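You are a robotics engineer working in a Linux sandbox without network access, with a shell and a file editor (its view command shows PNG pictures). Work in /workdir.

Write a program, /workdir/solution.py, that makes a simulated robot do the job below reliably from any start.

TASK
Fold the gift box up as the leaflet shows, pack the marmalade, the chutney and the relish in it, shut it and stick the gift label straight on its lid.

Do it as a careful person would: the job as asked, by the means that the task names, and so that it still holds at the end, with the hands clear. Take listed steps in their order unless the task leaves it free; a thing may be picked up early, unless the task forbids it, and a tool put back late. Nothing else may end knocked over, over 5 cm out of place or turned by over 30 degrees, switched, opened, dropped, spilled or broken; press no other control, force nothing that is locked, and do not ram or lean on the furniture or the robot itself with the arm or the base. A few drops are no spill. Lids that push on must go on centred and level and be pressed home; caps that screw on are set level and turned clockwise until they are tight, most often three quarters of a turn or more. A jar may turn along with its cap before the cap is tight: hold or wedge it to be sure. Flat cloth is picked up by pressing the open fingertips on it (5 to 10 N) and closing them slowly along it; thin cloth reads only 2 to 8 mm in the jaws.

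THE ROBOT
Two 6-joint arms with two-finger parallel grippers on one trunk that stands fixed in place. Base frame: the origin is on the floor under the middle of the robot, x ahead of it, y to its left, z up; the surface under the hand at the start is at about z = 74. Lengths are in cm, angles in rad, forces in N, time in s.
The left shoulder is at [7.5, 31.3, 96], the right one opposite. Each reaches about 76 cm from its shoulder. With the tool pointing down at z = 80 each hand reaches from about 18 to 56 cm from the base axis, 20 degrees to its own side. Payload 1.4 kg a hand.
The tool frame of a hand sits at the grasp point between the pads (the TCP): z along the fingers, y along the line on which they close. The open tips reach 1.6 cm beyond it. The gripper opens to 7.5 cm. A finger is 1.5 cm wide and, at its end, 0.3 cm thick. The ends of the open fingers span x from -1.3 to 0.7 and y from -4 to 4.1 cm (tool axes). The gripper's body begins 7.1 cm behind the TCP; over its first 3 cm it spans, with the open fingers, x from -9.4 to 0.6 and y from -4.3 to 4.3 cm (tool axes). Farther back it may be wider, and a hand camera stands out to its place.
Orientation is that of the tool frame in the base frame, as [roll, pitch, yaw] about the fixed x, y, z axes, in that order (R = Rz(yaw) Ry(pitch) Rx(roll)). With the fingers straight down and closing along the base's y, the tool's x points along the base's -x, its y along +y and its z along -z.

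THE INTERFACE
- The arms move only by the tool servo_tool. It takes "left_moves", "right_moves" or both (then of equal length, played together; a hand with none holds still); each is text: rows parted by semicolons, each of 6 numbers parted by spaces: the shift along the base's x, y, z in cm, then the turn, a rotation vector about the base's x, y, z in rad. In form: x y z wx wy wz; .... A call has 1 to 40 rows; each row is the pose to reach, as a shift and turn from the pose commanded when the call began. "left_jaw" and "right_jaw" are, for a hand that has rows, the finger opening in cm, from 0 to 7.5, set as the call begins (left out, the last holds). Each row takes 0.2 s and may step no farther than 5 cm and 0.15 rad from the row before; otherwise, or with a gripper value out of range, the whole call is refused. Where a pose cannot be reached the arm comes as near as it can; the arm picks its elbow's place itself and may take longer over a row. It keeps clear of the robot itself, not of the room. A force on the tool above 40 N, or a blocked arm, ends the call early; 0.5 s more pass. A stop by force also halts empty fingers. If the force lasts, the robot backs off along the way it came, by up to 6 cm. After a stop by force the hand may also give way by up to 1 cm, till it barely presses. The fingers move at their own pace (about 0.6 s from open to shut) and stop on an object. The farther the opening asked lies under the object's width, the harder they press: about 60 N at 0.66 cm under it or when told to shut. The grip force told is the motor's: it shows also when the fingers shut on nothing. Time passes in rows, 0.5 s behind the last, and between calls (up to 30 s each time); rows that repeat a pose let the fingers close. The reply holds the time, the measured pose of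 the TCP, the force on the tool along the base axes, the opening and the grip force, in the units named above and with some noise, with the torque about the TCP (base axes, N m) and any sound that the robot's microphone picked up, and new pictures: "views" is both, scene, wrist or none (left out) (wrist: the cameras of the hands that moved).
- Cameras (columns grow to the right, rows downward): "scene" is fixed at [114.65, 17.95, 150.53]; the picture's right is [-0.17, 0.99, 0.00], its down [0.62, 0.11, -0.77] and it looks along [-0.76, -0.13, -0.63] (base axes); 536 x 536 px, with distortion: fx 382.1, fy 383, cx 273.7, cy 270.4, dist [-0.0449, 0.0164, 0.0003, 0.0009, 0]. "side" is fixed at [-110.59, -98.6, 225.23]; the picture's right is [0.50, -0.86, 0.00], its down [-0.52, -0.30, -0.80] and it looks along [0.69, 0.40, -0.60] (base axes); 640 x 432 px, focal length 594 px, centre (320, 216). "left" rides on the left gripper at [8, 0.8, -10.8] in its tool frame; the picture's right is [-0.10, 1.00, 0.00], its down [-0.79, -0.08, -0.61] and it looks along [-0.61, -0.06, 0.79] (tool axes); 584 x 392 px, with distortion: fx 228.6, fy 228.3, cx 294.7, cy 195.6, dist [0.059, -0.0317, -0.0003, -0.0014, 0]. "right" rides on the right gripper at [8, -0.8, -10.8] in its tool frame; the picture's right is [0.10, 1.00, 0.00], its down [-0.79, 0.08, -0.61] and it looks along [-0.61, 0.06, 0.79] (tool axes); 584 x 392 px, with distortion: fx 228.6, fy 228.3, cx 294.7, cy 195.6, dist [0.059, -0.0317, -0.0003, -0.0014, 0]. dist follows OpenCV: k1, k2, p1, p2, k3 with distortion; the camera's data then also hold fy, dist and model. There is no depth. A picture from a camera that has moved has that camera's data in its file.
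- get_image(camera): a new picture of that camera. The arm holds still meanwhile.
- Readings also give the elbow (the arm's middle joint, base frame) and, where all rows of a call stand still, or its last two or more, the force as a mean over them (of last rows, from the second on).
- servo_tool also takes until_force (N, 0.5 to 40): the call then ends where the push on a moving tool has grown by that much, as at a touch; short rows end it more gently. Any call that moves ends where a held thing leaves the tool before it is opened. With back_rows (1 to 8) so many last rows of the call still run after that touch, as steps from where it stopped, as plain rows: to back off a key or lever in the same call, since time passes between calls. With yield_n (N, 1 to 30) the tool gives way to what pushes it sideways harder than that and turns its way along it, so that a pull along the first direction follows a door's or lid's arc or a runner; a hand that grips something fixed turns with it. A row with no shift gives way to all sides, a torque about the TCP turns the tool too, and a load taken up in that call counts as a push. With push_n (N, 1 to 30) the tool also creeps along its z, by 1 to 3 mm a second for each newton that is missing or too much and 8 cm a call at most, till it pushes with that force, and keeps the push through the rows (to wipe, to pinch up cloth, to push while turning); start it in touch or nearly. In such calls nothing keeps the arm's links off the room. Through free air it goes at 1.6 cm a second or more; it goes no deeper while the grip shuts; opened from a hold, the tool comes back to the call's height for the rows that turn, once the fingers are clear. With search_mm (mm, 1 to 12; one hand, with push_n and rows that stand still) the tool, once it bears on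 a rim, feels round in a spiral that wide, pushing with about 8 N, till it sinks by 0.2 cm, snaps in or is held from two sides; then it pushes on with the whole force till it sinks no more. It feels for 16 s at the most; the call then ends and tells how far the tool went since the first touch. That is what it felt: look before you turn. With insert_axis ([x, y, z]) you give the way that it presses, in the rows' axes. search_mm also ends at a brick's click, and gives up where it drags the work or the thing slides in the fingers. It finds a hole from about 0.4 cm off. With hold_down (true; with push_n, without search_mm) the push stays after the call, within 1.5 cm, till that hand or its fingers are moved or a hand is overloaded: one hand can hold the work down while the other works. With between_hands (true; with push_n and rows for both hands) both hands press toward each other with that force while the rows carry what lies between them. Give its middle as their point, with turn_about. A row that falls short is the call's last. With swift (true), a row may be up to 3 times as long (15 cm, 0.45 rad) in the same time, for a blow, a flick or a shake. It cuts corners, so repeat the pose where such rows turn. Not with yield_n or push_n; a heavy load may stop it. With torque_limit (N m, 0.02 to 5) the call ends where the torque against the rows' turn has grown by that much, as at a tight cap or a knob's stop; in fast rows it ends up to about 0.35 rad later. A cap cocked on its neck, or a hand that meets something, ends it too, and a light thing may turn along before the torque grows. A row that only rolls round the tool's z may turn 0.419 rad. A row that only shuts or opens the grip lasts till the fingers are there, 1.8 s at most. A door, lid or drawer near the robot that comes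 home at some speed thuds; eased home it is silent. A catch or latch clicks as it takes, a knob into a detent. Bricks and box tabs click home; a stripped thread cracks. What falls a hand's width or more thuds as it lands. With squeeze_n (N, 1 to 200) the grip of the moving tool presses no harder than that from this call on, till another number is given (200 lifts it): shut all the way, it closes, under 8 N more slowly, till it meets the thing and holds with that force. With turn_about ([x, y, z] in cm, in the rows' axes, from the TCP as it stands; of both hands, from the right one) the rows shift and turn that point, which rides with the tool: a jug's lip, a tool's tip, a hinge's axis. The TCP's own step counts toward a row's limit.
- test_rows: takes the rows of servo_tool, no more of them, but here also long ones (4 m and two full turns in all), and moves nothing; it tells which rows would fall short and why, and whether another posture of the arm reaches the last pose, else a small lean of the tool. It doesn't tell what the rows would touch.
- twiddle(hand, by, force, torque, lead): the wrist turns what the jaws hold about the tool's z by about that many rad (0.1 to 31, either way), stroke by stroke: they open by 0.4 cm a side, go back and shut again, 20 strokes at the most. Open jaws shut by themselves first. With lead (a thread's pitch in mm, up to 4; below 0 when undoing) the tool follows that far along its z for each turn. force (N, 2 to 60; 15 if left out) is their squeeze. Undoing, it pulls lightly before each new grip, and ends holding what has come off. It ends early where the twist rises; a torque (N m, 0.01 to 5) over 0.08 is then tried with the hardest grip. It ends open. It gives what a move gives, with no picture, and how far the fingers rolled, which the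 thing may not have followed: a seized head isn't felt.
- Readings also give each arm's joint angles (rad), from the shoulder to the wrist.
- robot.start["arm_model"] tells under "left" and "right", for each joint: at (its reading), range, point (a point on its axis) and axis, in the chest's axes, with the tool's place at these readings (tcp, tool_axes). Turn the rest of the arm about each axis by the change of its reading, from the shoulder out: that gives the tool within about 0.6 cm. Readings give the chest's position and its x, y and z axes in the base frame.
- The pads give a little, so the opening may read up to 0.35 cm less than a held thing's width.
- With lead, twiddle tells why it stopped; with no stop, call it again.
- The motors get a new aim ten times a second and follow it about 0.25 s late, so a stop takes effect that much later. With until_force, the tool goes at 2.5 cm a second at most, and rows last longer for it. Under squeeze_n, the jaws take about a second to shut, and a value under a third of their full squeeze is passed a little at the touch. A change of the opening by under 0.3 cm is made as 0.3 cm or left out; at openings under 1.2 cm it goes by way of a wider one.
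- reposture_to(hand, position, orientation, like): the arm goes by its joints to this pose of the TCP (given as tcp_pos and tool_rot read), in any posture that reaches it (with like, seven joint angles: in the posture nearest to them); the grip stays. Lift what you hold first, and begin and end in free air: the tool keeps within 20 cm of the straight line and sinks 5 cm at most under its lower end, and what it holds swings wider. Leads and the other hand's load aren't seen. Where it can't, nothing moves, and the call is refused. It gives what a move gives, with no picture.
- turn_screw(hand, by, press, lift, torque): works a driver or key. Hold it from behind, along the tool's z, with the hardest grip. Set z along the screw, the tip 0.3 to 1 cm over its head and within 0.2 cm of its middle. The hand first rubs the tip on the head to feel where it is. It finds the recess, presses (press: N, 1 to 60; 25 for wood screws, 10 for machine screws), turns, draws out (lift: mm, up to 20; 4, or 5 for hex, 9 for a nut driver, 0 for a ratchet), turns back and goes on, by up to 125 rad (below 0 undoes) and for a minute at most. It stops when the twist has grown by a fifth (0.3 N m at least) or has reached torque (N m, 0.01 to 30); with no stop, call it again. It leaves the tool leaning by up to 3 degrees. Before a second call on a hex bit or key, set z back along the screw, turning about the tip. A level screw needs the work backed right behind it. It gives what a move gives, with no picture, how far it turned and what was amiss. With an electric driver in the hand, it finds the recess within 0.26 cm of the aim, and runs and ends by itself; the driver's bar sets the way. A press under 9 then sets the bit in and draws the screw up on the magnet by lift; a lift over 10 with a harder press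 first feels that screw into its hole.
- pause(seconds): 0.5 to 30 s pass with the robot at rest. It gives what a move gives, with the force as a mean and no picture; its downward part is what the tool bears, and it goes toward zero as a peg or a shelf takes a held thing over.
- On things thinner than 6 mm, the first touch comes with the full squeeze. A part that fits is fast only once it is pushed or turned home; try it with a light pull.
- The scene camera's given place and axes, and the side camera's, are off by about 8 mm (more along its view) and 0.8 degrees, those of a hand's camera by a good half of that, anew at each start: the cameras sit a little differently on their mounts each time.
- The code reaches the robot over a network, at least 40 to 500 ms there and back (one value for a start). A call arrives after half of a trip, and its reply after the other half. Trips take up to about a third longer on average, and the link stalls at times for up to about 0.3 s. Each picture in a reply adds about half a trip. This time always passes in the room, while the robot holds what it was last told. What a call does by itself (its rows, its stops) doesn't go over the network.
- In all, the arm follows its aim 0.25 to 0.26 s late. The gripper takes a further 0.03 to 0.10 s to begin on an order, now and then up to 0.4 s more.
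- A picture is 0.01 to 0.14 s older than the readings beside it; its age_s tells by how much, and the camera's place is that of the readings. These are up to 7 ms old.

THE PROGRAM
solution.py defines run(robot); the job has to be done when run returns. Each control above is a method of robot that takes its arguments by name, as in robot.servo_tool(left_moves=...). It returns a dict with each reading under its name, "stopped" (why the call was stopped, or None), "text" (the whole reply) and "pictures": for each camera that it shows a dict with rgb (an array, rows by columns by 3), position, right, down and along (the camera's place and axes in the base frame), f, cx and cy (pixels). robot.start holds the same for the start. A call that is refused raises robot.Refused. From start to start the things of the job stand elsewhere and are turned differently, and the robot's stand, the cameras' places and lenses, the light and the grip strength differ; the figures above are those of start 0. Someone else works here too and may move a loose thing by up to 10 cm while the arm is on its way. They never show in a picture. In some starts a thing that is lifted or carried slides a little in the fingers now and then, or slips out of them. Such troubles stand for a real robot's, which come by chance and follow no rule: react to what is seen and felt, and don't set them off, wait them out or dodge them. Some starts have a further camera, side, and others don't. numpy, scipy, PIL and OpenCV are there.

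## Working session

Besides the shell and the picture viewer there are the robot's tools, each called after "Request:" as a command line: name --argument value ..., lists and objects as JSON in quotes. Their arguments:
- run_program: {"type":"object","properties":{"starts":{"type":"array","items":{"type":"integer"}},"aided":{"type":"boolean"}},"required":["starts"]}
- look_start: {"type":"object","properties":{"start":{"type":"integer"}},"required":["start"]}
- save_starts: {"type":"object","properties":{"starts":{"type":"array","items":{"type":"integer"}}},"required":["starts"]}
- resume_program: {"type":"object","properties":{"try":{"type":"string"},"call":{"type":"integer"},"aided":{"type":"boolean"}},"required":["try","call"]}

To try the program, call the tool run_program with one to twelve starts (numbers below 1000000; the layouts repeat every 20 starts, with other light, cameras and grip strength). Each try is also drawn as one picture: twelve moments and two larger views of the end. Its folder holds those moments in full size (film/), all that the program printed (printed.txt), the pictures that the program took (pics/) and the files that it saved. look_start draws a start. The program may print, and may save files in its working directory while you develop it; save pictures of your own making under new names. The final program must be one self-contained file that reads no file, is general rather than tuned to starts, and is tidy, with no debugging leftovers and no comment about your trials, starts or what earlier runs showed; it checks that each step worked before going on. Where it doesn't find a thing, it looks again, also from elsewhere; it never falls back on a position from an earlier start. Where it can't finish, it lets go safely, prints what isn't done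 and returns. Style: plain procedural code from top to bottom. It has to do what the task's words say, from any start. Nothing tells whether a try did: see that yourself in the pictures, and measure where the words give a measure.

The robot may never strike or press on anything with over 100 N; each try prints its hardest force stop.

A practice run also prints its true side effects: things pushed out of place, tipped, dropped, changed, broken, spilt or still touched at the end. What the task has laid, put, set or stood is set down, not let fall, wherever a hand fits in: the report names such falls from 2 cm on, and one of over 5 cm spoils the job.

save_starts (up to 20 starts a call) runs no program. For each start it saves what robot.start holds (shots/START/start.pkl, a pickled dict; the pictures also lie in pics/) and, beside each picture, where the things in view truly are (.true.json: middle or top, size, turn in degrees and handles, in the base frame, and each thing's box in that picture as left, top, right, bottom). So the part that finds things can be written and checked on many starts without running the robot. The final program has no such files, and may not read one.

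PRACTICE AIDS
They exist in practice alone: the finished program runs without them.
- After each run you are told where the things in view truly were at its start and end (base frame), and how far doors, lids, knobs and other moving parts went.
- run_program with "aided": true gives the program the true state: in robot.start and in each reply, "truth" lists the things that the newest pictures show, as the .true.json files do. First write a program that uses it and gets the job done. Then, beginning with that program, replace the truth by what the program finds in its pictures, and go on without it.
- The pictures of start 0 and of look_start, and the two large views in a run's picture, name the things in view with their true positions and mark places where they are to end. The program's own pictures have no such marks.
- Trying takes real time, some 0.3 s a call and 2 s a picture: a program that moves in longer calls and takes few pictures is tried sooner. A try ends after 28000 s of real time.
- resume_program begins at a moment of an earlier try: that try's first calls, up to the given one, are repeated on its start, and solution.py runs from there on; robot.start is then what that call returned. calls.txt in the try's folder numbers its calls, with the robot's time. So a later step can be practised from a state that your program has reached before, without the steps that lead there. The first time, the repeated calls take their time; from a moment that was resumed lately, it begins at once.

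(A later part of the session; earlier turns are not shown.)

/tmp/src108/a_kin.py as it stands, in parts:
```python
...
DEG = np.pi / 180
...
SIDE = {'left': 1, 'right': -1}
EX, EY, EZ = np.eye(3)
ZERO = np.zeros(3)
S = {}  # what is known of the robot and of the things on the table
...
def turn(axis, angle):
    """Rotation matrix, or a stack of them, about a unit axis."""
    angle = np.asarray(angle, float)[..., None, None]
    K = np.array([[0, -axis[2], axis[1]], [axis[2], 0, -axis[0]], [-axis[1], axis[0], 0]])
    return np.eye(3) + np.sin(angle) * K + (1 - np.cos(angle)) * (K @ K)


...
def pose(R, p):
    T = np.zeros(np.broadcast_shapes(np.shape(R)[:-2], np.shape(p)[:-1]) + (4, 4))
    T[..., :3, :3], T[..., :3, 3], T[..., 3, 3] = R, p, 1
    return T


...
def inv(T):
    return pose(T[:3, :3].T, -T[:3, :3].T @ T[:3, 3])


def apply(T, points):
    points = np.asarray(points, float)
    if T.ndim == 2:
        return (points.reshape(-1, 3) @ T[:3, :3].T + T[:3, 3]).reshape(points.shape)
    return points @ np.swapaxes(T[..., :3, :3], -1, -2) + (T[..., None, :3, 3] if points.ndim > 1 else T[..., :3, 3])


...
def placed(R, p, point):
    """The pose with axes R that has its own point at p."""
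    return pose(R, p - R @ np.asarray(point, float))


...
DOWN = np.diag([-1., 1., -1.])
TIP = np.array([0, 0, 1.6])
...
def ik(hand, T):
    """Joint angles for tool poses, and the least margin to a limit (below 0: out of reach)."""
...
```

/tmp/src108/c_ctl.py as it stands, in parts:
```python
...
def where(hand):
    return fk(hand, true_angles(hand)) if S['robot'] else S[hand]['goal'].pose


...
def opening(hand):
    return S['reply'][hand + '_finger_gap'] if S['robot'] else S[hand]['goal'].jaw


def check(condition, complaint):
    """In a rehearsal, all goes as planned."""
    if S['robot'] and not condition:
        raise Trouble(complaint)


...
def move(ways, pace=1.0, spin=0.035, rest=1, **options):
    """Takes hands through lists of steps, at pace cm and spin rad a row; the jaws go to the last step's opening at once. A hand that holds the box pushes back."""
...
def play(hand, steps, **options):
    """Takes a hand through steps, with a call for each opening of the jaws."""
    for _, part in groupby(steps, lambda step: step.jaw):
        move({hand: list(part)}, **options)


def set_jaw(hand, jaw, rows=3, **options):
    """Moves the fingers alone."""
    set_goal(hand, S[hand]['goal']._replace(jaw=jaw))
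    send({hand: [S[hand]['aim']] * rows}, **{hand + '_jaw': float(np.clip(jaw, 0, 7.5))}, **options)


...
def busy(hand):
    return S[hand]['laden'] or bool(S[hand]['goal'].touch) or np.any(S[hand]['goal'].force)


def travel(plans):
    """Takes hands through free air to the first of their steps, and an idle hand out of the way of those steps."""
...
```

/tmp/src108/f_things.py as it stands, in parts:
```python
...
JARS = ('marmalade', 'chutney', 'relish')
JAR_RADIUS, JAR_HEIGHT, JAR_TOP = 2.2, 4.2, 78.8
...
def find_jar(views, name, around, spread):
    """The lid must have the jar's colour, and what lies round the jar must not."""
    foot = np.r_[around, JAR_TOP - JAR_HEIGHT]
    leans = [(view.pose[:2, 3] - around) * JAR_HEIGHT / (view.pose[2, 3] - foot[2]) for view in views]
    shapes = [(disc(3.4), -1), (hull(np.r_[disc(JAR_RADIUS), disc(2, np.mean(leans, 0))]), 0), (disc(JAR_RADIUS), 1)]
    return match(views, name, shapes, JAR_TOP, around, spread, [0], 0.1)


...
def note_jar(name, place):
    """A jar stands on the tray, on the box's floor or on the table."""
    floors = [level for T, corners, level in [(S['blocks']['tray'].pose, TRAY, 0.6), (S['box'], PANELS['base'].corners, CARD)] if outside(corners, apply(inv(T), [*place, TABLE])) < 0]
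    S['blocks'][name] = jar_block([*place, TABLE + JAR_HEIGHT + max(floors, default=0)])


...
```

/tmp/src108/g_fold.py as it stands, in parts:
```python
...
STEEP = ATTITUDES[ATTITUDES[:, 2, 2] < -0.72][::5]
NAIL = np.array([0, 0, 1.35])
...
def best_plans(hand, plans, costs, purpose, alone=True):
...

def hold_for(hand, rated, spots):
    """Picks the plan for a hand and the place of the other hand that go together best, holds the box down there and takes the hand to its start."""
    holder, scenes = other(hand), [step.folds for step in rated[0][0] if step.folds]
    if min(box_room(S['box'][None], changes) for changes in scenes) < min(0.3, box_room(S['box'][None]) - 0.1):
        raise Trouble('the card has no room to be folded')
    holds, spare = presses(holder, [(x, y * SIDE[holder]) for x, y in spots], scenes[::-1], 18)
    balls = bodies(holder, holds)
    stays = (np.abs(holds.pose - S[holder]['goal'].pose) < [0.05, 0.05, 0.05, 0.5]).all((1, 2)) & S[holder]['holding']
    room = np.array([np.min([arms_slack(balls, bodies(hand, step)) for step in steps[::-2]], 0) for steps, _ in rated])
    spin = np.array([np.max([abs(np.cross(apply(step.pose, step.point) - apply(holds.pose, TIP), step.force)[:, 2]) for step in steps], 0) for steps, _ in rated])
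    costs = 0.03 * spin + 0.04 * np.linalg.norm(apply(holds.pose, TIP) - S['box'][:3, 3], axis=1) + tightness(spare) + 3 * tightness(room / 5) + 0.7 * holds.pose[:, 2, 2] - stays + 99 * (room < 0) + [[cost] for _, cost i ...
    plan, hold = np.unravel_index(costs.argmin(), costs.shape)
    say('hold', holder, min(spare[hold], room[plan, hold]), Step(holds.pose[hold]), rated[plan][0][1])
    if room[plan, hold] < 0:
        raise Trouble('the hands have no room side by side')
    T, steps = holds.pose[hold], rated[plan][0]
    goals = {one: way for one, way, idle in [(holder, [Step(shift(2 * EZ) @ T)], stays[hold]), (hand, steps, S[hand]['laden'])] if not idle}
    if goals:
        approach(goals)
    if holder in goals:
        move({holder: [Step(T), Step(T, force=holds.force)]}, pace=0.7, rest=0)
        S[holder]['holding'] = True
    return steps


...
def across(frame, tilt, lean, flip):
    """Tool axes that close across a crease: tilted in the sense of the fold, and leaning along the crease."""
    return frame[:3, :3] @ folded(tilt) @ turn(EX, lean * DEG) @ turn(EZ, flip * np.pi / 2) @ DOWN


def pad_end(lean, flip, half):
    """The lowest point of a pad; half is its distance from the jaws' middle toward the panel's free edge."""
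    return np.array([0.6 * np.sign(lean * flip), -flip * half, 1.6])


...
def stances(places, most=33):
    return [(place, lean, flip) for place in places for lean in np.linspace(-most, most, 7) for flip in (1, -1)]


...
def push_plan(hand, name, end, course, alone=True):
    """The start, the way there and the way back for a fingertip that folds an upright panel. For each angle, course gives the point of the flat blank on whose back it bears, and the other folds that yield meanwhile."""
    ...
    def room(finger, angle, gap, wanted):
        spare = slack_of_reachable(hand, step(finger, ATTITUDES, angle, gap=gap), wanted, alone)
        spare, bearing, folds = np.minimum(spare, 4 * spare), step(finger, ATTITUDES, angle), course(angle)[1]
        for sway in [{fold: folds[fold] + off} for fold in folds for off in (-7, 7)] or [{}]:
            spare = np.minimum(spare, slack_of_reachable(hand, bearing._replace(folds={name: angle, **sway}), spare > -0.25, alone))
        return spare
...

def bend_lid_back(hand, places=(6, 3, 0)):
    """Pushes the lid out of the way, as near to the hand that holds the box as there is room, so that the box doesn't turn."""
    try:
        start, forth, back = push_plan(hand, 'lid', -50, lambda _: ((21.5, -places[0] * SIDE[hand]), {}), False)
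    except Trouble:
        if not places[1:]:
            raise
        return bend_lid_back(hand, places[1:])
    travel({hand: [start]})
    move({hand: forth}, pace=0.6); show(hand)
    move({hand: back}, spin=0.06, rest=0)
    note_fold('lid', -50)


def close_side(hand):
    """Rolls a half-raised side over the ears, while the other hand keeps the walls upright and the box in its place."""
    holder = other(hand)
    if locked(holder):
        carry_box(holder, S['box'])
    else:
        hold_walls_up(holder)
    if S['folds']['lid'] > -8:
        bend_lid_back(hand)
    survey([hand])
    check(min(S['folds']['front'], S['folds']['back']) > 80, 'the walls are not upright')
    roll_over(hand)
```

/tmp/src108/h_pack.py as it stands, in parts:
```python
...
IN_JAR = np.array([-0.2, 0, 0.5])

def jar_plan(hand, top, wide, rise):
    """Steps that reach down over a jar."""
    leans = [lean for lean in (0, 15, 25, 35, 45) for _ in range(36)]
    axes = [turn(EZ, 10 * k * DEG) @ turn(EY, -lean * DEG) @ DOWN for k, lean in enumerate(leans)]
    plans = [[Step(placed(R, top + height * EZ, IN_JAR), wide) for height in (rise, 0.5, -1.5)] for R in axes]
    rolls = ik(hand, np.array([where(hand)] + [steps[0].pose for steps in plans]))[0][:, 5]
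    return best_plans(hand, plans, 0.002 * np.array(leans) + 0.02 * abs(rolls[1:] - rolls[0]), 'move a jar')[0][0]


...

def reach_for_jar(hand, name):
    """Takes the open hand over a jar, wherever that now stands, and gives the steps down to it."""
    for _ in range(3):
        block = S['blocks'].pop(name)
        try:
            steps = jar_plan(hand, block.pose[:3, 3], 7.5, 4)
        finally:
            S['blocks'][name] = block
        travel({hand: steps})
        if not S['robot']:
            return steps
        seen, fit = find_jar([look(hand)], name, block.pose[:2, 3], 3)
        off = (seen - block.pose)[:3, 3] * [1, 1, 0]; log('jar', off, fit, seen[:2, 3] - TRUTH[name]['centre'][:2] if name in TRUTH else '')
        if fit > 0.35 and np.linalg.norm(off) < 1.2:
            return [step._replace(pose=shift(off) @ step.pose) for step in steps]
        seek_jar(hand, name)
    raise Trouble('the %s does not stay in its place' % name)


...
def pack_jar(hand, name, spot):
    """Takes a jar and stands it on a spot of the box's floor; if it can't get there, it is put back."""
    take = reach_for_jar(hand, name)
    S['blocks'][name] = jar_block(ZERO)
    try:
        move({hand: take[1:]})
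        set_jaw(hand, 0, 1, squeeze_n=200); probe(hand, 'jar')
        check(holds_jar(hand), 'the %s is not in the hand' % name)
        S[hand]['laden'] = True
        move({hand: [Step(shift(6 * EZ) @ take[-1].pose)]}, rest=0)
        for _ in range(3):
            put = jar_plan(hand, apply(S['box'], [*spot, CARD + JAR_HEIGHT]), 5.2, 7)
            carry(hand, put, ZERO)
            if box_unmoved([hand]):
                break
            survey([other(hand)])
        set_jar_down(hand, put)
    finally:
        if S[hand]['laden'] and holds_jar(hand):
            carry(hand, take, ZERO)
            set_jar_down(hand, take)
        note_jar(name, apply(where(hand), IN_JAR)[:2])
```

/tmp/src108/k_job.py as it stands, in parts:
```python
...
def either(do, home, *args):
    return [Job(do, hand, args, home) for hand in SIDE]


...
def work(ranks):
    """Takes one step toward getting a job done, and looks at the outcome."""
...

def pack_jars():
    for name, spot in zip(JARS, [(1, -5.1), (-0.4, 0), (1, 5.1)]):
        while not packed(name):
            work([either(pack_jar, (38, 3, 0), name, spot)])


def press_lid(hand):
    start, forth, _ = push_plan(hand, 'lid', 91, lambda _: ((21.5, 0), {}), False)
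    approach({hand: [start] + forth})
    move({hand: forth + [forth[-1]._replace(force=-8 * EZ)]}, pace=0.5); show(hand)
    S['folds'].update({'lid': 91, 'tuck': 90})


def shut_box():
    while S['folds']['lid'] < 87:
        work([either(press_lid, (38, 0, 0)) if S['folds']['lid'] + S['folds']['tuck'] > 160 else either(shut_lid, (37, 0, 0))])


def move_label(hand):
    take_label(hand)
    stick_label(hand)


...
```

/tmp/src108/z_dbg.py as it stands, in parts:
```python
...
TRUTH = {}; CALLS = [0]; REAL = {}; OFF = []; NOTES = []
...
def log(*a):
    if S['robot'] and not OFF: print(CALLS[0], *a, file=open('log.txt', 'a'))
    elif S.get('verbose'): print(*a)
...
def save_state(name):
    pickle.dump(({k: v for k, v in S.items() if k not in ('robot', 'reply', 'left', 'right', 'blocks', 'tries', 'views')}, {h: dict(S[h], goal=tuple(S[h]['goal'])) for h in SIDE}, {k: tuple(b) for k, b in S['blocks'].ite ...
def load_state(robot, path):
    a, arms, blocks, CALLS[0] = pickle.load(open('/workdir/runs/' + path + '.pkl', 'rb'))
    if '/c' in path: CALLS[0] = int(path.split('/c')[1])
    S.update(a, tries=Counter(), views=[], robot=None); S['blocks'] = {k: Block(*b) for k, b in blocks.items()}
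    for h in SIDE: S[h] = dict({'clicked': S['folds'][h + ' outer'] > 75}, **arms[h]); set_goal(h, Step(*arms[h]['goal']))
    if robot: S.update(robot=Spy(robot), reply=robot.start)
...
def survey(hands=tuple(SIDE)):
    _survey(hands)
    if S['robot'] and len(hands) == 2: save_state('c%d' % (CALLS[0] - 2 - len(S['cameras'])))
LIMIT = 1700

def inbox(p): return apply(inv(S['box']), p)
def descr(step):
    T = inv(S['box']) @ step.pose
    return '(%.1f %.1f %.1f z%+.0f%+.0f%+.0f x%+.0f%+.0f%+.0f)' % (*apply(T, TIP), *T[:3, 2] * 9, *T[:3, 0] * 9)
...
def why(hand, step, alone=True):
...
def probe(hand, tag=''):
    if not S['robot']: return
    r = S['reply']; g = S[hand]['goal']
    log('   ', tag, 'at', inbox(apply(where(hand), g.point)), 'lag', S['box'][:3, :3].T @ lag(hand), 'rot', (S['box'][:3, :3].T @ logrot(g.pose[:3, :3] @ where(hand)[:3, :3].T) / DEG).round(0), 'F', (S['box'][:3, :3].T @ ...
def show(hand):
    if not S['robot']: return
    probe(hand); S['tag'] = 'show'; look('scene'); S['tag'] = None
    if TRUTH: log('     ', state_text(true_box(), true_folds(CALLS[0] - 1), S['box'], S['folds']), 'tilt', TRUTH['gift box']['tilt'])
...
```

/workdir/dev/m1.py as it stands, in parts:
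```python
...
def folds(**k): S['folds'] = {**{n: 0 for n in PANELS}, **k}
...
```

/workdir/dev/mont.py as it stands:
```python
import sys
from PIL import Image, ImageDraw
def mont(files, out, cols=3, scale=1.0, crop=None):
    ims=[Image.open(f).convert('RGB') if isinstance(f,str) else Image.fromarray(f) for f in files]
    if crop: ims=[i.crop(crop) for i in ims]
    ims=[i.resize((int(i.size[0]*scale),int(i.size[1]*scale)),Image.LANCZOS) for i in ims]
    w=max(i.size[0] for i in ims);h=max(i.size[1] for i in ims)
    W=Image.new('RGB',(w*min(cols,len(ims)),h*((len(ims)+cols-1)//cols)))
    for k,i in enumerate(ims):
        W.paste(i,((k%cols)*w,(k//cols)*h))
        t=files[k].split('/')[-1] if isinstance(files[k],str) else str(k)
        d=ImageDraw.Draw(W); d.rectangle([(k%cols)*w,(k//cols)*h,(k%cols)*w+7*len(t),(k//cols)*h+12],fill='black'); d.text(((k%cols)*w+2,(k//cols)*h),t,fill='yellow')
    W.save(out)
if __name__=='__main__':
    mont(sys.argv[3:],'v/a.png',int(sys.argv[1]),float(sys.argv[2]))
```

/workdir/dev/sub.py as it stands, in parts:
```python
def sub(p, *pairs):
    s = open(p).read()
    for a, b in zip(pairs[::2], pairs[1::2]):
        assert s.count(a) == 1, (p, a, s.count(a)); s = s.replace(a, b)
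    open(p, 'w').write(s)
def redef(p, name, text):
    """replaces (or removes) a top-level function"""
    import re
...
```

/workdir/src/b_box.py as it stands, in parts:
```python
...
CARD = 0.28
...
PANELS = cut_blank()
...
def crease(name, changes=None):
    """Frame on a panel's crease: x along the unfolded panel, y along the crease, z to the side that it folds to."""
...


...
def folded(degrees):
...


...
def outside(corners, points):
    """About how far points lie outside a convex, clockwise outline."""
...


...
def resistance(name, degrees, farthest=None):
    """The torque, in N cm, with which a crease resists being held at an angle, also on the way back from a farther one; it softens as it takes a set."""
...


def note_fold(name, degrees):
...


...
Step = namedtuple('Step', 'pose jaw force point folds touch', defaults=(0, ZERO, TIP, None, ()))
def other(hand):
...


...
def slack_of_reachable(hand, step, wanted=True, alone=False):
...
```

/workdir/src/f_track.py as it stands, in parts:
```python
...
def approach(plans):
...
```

View /workdir/v/a.png

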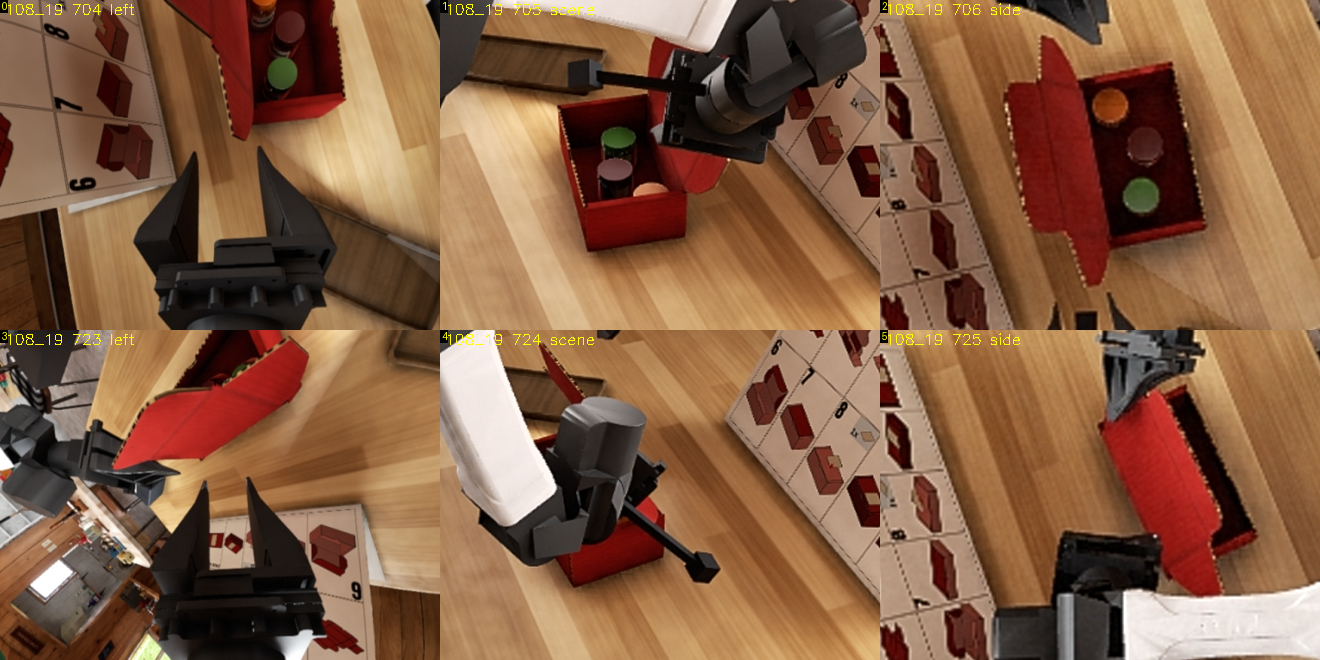

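```bash
cd /workdir && export OMP_NUM_THREADS=1 && cat > src/i_shut.py <<'E'
# ---------------------------------------------------------------- shutting the lid

ON_LID = ('lid', 'tuck', 'left wing', 'right wing')
BEHIND = [(6.7, y) for y in (-4, -2, 0, 2, 4)]


def side_grip(hand, stance, depth, jaw, folds):
    """The step in which the fingers reach over the crease of the lid's wing."""
    place, lean, flip = stance
    frame = crease(hand + ' wing', folds)
    return Step(placed(across(frame, -90, lean, flip), apply(frame, [-depth, place, 0]), TIP), jaw, ZERO, TIP, folds, ON_LID)


def side_stances(hand):
    return [(-SIDE[hand] * place, SIDE[hand] * lean, flip) for place in (6.2, 7.2) for lean in range(-56, 57, 8) for flip in (1, -1)]


def take_lid(hand):
    """Reaches past a flat wing, sets the lid upright and grips it; gives the step to let go."""
    def plan(stance, depth):
        return [side_grip(hand, stance, reach, 5.5, {'lid': angle}) for reach, angle in [(-7, S['folds']['lid']), (depth, S['folds']['lid']), (depth, 0), (-7, 0)]]
    choices = [(stance, depth) for stance in side_stances(hand) for depth in (1.3, 1.8, 2.4) if abs(stance[1]) < 25 * depth]
    steps = best_plans(hand, [plan(*choice) for choice in choices], [0.008 * abs(stance[1]) - 0.2 * depth for stance, depth in choices], 'take the lid')[0][0]
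    approach({hand: steps})
    move({hand: steps[1:3]})
    set_jaw(hand, 0, 1, squeeze_n=40); probe(hand, 'lid')
    S['folds']['lid'] = 0
    check(opening(hand) > 0.08, 'the lid is not in the hand')
    return steps[3]


def against_grip(hand, steps, **options):
    """Takes a hand through steps while the other one, if it grips the lid, takes up its push."""
    grip = S[other(hand)]['goal']
    move({hand: steps, other(hand): [grip._replace(force=-step.force * busy(other(hand)), point=apply(inv(grip.pose) @ step.pose, step.point)) for step in steps]}, **options)


def clamp_wing(hand):
    """One finger takes a wing round its crease till it and the lid lie between the fingers, which press them together; gives the step to let go."""
    name, jaw, radius = hand + ' wing', 6.5, 4
    frame, rest = crease(name), S['folds'][name]

    def plan(place, lean, flip):
        nail = NAIL + flip * (jaw / 2 + 0.15) * EY

        def step(angle, gap=0, out=0):
            force = frame[:3, :3] @ folded(angle) @ EZ * resistance(name, angle) / radius
            return Step(placed(across(frame, -90, lean, flip), apply(frame, folded(angle) @ [radius + out, place, -0.4 - gap]), nail), jaw, force, nail, {name: angle}, () if gap else ON_LID)
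        return ([step(rest, 2.5, 3 * (rest < 60)), step(rest, 2)] + [step(angle) for angle in np.linspace(rest, 128, 8)]
                + [side_grip(hand, (place, lean, flip), depth, wide, {name: 175}) for depth, wide in [(2.5, jaw), (-3, 4.5)]])
    choices = side_stances(hand)
    steps = best_plans(hand, [plan(*stance) for stance in choices], [0.004 * abs(stance[1]) for stance in choices], 'fold its wing')[0][0]
    approach({hand: steps})
    against_grip(hand, steps[1:-1], pace=0.5)
    set_jaw(hand, 0, 1, squeeze_n=25); probe(hand, 'clamp')
    check(opening(hand) > 0.4, 'the wing is not folded onto the lid')
    S['folds'][name] = 175
    return steps[-1]


def leave_lid(hand, step):
    set_jaw(hand, step.jaw, 1, squeeze_n=200)
    move({hand: [step]}, rest=0)
    S['folds'][hand + ' wing'] = min(S['folds'][hand + ' wing'], 102)


def crease_flaps(hand):
    """Creases the wings so sharply that they go into the box by themselves, and the flap so that it will still press on the front wall. One hand always holds the lid."""
    helper, flat = other(hand), S['folds'][hand + ' wing'] < 15
    away = (take_lid if flat else clamp_wing)(hand)
    if flat or S['folds'][helper + ' wing'] < 90:
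        helper_away = clamp_wing(helper)
        if flat:
            leave_lid(hand, away)
            away = clamp_wing(hand)
        leave_lid(helper, helper_away)
    if S['folds']['tuck'] < 48:
        push_held(helper, 'tuck', 120, [(27.3, place * SIDE[helper]) for place in (-1, 2, 5)])
    leave_lid(hand, away)


def shut_lid(hand):
    """One fingertip bends the flap in while the other bears on the lid; so they lead the flap in behind the front wall, and the second one presses the lid home. The other hand stands behind the box."""
    lid, tuck, radius = S['folds']['lid'], S['folds']['tuck'], 3.6

    def plan(place, lean, flip, reach, early):
        span = -reach * EX - folded(115) @ [radius, 0, -CARD / 2] - CARD / 2 * EZ
        jaw, slant = np.linalg.norm(span), 140 + np.arctan2(span[2], span[0]) / DEG

        def on_flap(angle, bend, tilt, extra=0, gap=0):
            frame, point = crease('tuck', {'lid': angle}), pad_end(lean, flip, -jaw / 2)
            push = (resistance('tuck', bend) / radius + extra) * folded(bend) @ EZ
            push[2] = resistance('lid', angle) / 11
            tip = apply(frame, folded(bend) @ [radius, place, -CARD / 2 - gap])
            return Step(placed(across(frame, tilt - 90 - angle, lean, flip), tip, point), jaw, frame[:3, :3] @ push, point, {'lid': angle, 'tuck': bend}, () if gap else ON_LID)

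        def on_lid(angle, wide, tilt, down, gap=0):
            frame, point = crease('tuck', {'lid': angle}), pad_end(lean, flip, wide / 2)
            tip = apply(frame, [-reach, place, -CARD / 2 - gap])
            return Step(placed(across(frame, tilt - 90 - angle, lean, flip), tip, point), wide, -down * EZ, point, {'lid': angle, 'tuck': 100}, ON_LID + ('front',))
        ready = max(lid, 48)
        return ([on_flap(lid, tuck, slant - early, gap=2.5)] + [on_flap(*part) for part in np.linspace([lid, tuck, slant - early], [max(lid, 42), max(tuck, 90), slant], 5)]
                + [on_flap(angle, bend, slant + (angle - 50) / 2, extra) for angle, bend, extra in [(ready, 115, 0), (ready, 115, 2.5), (max(lid, 57), 115, 2.5), (65, 114, 2), (71, 107, 0)]]
                + [on_lid(73, jaw + 1.3, slant + 5, 2), on_lid(76, 7.2, 12, 3), on_lid(91, 7.2, 8, 4), on_lid(91, 7.2, 8, 8), on_lid(91, 7.2, 8, 0, 3)])
    choices = [(*stance, reach, early) for stance in stances((-2, 0, 2), 39) for reach in (3, 4.4) for early in (0, 20)]
    rated = best_plans(hand, [plan(*choice) for choice in choices], [0.004 * abs(choice[1] - 20 * SIDE[hand]) for choice in choices], 'shut the lid')
    steps = hold_for(hand, rated, BEHIND, 0, 4.3)
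    move({hand: steps[1:6]}, pace=0.7, rest=0); show(hand)
    move({hand: steps[6:8]}, pace=0.5); show(hand)
    move({hand: steps[8:11]}, pace=0.5, rest=0); show(hand)
    play(hand, steps[11:-1], pace=0.5); show(hand)
    move({hand: steps[-1:]}, rest=0)
    S['folds'].update(lid=91, tuck=90)


def press_lid(hand):
    start, forth, _ = push_plan(hand, 'lid', 91, lambda _: ((21.5, 0), {}))
    approach({hand: [start] + forth})
    move({hand: forth + [forth[-1]._replace(force=-8 * EZ)]}, pace=0.5); show(hand)
    S['folds'].update(lid=91, tuck=90)


E
cat > /tmp/e.py <<'E'
exec(open('dev/sub.py').read())
G = 'src/g_fold.py'
sub(G, "def hold_for(hand, rated, spots):", "def hold_for(hand, rated, spots, force=18, level=CARD):", "scenes[::-1], 18)", "scenes[::-1], force, level)",
 "        bend_lid_back(hand)\n", "        push_held(hand, 'lid', -50, [(21.5, place * SIDE[holder]) for place in (6, 3, 0)])\n")
redef(G, 'bend_lid_back', '''def push_held(hand, name, end, points):
    """Bends a panel while the other hand has hold of the box, at the first of the points where there is room."""
    try:
        start, forth, back = push_plan(hand, name, end, lambda _: (points[0], {}), False)
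    except Trouble:
        if not points[1:]:
            raise
        return push_held(hand, name, end, points[1:])
    travel({hand: [start]})
    play_on = partial(against_grip if name == 'tuck' else play, hand)
    play_on(forth, pace=0.6); show(hand)
    play_on(back, spin=0.06, rest=0)
    note_fold(name, end)
''')
H = 'src/h_pack.py'
redef(H, 'jar_plan', '''def jar_plan(hand, name, lean, spot=None):
    """Steps that reach down over a jar where it stands, or else on a spot of the box's floor, and their cost."""
    block = S['blocks'].pop(name)
    top = apply(S['box'], [*spot, CARD + JAR_HEIGHT]) if spot else block.pose[:3, 3]
    wide, rise = (5.2 + 0.5 * (spot is None), 7) if in_box(top) else (7.5, 4)
    plans = [[Step(placed(R, top + height * EZ, IN_JAR), wide) for height in (rise, 0.5, -1.3)] for R in turn(EZ, np.arange(0, 360, 10) * DEG) @ turn(EY, -lean * DEG) @ DOWN]
    rolls = ik(hand, np.array([where(hand)] + [steps[0].pose for steps in plans]))[0][:, 5]
    try:
        return best_plans(hand, plans, 0.004 * lean + 0.02 * abs(rolls[1:] - rolls[0]), 'move a jar')[0]
    finally:
        S['blocks'][name] = block


def jar_lean(hand, name, spot):
    """The hand has to lean alike at both ends of the way, or the jar is set down askew."""
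    costs = {}
    for lean in range(0, 49, 12):
        with suppress(Trouble):
            costs[lean] = jar_plan(hand, name, lean)[1] + jar_plan(hand, name, lean, spot)[1]
    return min(costs, key=costs.get, default=0)
''')
sub(H, "def reach_for_jar(hand, name):", "def reach_for_jar(hand, name, lean):", """        block = S['blocks'].pop(name)
        try:
            steps = jar_plan(hand, block.pose[:3, 3], 7.5, 4)
        finally:
            S['blocks'][name] = block
        travel""", """        block, steps = S['blocks'][name], jar_plan(hand, name, lean)[0]
        travel""", "    take = reach_for_jar(hand, name)\n", "    lean = jar_lean(hand, name, spot)\n    take = reach_for_jar(hand, name, lean)\n",
 "jar_plan(hand, apply(S['box'], [*spot, CARD + JAR_HEIGHT]), 5.2, 7)", "jar_plan(hand, name, lean, spot)[0]")
redef('src/f_things.py', 'packed', '''def in_box(point):
    return outside(PANELS['base'].corners, apply(inv(S['box']), point)) < -1


def packed(name):
    return in_box(S['blocks'][name].pose[:3, 3])
''')
K = 'src/k_job.py'
redef(K, 'pack_jars', '''def seated(name):
    """Whether a jar stands in the box and out of the way of the lid's wings and flap."""
    if S['robot'] and packed(name):
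        seen, fit = find_jar(S['views'][:2], name, S['blocks'][name].pose[:2, 3], 3); log('seat', name, fit, inbox(seen[:3, 3]), inbox(TRUTH[name]['centre']) if name in TRUTH else '')
        if fit > 0.5:
            note_jar(name, seen[:2, 3])
    x, y, _ = apply(inv(S['box']), S['blocks'][name].pose[:3, 3])
    return packed(name) and x > -2 and abs(y) < 5.5


def pack_jars():
    for name, spot in zip(JARS, [(1.7, -4.7), (-0.7, 0), (1.7, 4.7)]):
        while not seated(name):
            work([either(pack_jar, (38, 3, 0), name, spot)])
''')
redef(K, 'press_lid', '')
redef(K, 'shut_box', '''def shut_box():
    while (folds := S['folds'])['lid'] < 87:
        if folds['lid'] > 62 and folds['tuck'] > 85:
            work([either(press_lid, (38, 0, 0))])
        elif folds['tuck'] < 48 or min(folds['left wing'], folds['right wing']) < 90:
            work([either(crease_flaps, (38, 0, 0))])
        else:
            work([either(shut_lid, (40, 0, 0))])
''')
sub('src/z_dbg.py', 'LIMIT = 1700', 'LIMIT = 2600')
E
python3 /tmp/e.py; ./mk dev/f1.py; cat > /tmp/t.py <<'E'
import sys, time; sys.path.insert(0, '/workdir')
exec(open('dev/o.py').read())
load_state(None, '108_start7/c548'); S['verbose'] = 1
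t = time.time(); crease_flaps('left'); print(time.time() - t); survey(); S['folds'].update(tuck=64, lid=-5); save_state('runs/dryC'); shut_lid('left'); print(time.time() - t)
E
python3 /tmp/t.py
```

```text
  take the lid l 1.02 (8.2 6.9 13.4 z-2-8-4 x-3+5-7) (6.0 6.9 13.8 z-0-8-5 x-0+5-8) (8.2 6.9 13.4 z-2-8-4 x-3+5-7)
  fold its wing r 1.29 (11.8 -12.5 13.6 z-0+9-2 x-0-2-9) (5.7 -10.0 13.8 z-0+9-2 x-0-2-9) (6.0 -6.3 13.7 z-0+9-2 x-0-2-9)
  fold its wing l 1.29 (11.8 12.5 13.6 z-0-9-2 x-0+2-9) (5.7 10.0 13.8 z-0-9-2 x-0+2-9) (6.0 6.3 13.7 z-0-9-2 x-0+2-9)
  push 0 r 0.60 (6.8 1.2 21.6 z-2+7-5 x-3-6-6) (2.4 1.2 19.7 z-2+7-5 x-3-6-6) (2.0 1.2 16.1 z-2+7-5 x-3-6-6)
1.3249669075012207
  shut the lid l 0.13 (6.3 1.4 20.0 z+1-2-9 x+0+9-2) (-1.8 1.4 9.9 z+2-2-9 x+0+9-2) (-4.4 1.4 6.5 z+1-2-9 x+0+9-2)Traceback (most recent call last):
  File "/tmp/t.py", line 4, in <module>
    t = time.time(); crease_flaps('left'); print(time.time() - t); survey(); S['folds'].update(tuck=64, lid=-5); save_state('runs/dryC'); shut_lid('left'); print(time.time() - t)
                                                                                                                                          ~~~~~~~~^^^^^^^^
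  File "/workdir/solution.py", line 1891, in shut_lid
    steps = hold_for(hand, rated, BEHIND, 0, 4.3)
  File "/workdir/solution.py", line 1289, in hold_for
    holds, spare = presses(holder, [(x, y * SIDE[holder]) for x, y in spots], scenes[::-1], force, level)
                   ~~~~~~~^^^^^^^^^^^^^^^^^^^^^^^^^^^^^^^^^^^^^^^^^^^^^^^^^^^^^^^^^^^^^^^^^^^^^^^^^^^^^^^
  File "/workdir/solution.py", line 1271, in presses
    raise Trouble('the %s hand has no room to hold the box' % hand)
solution.Trouble: the right hand has no room to hold the box
```

```bash
cd /workdir && export OMP_NUM_THREADS=1 && cat > /tmp/t.py <<'E'
import sys, time; sys.path.insert(0, '/workdir')
exec(open('dev/o.py').read())
load_state(None, 'dryC'); S['verbose'] = 1
P = placed(STEEP, apply(S['box'], [6.7, 0, 4.6]), NAIL); sp = slack_of_reachable('right', Step(P), alone=True)
for k in np.argsort(-sp)[:8]: print(descr(Step(P[k])), why('right', Step(P[k])))
print(S['box'][:2, 3], {k: b.pose[:2, 3] for k, b in S['blocks'].items()})
E
python3 /tmp/t.py
```

```text
(6.6 0.1 4.4 z-4+5-7 x-5+4+6) tuck#63 -0.96
(6.6 0.1 4.4 z-4+3-7 x+1+8+3) lid#47 -1.37
(6.6 0.1 4.4 z-4+5-7 x-1-8-5) lid#55 -1.37
(6.8 0.1 4.4 z+5+2-7 x-1-8-3) tuck#67 -1.63
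(6.7 0.2 4.4 z-1+6-7 x-9-2-1) lid#55 -1.66
(6.7 0.1 4.4 z-2+5-7 x-8+1+3) lid#60 -1.78
(6.7 0.1 4.4 z+0+5-8 x-9-0-0) lid#59 -1.79
(6.6 0.1 4.4 z-2+4-8 x-9-1+2) tuck#61 -1.81
[38.04 -0.16] {'leaflet': array([69.18, -6.47]), 'tray': array([55.5, 23.5]), 'feeder': array([ 34. , -43.5]), 'marmalade': array([38.67, -5.51]), 'chutney': array([37.48, -0.01]), 'relish': array([39.04,  4.83])}
```

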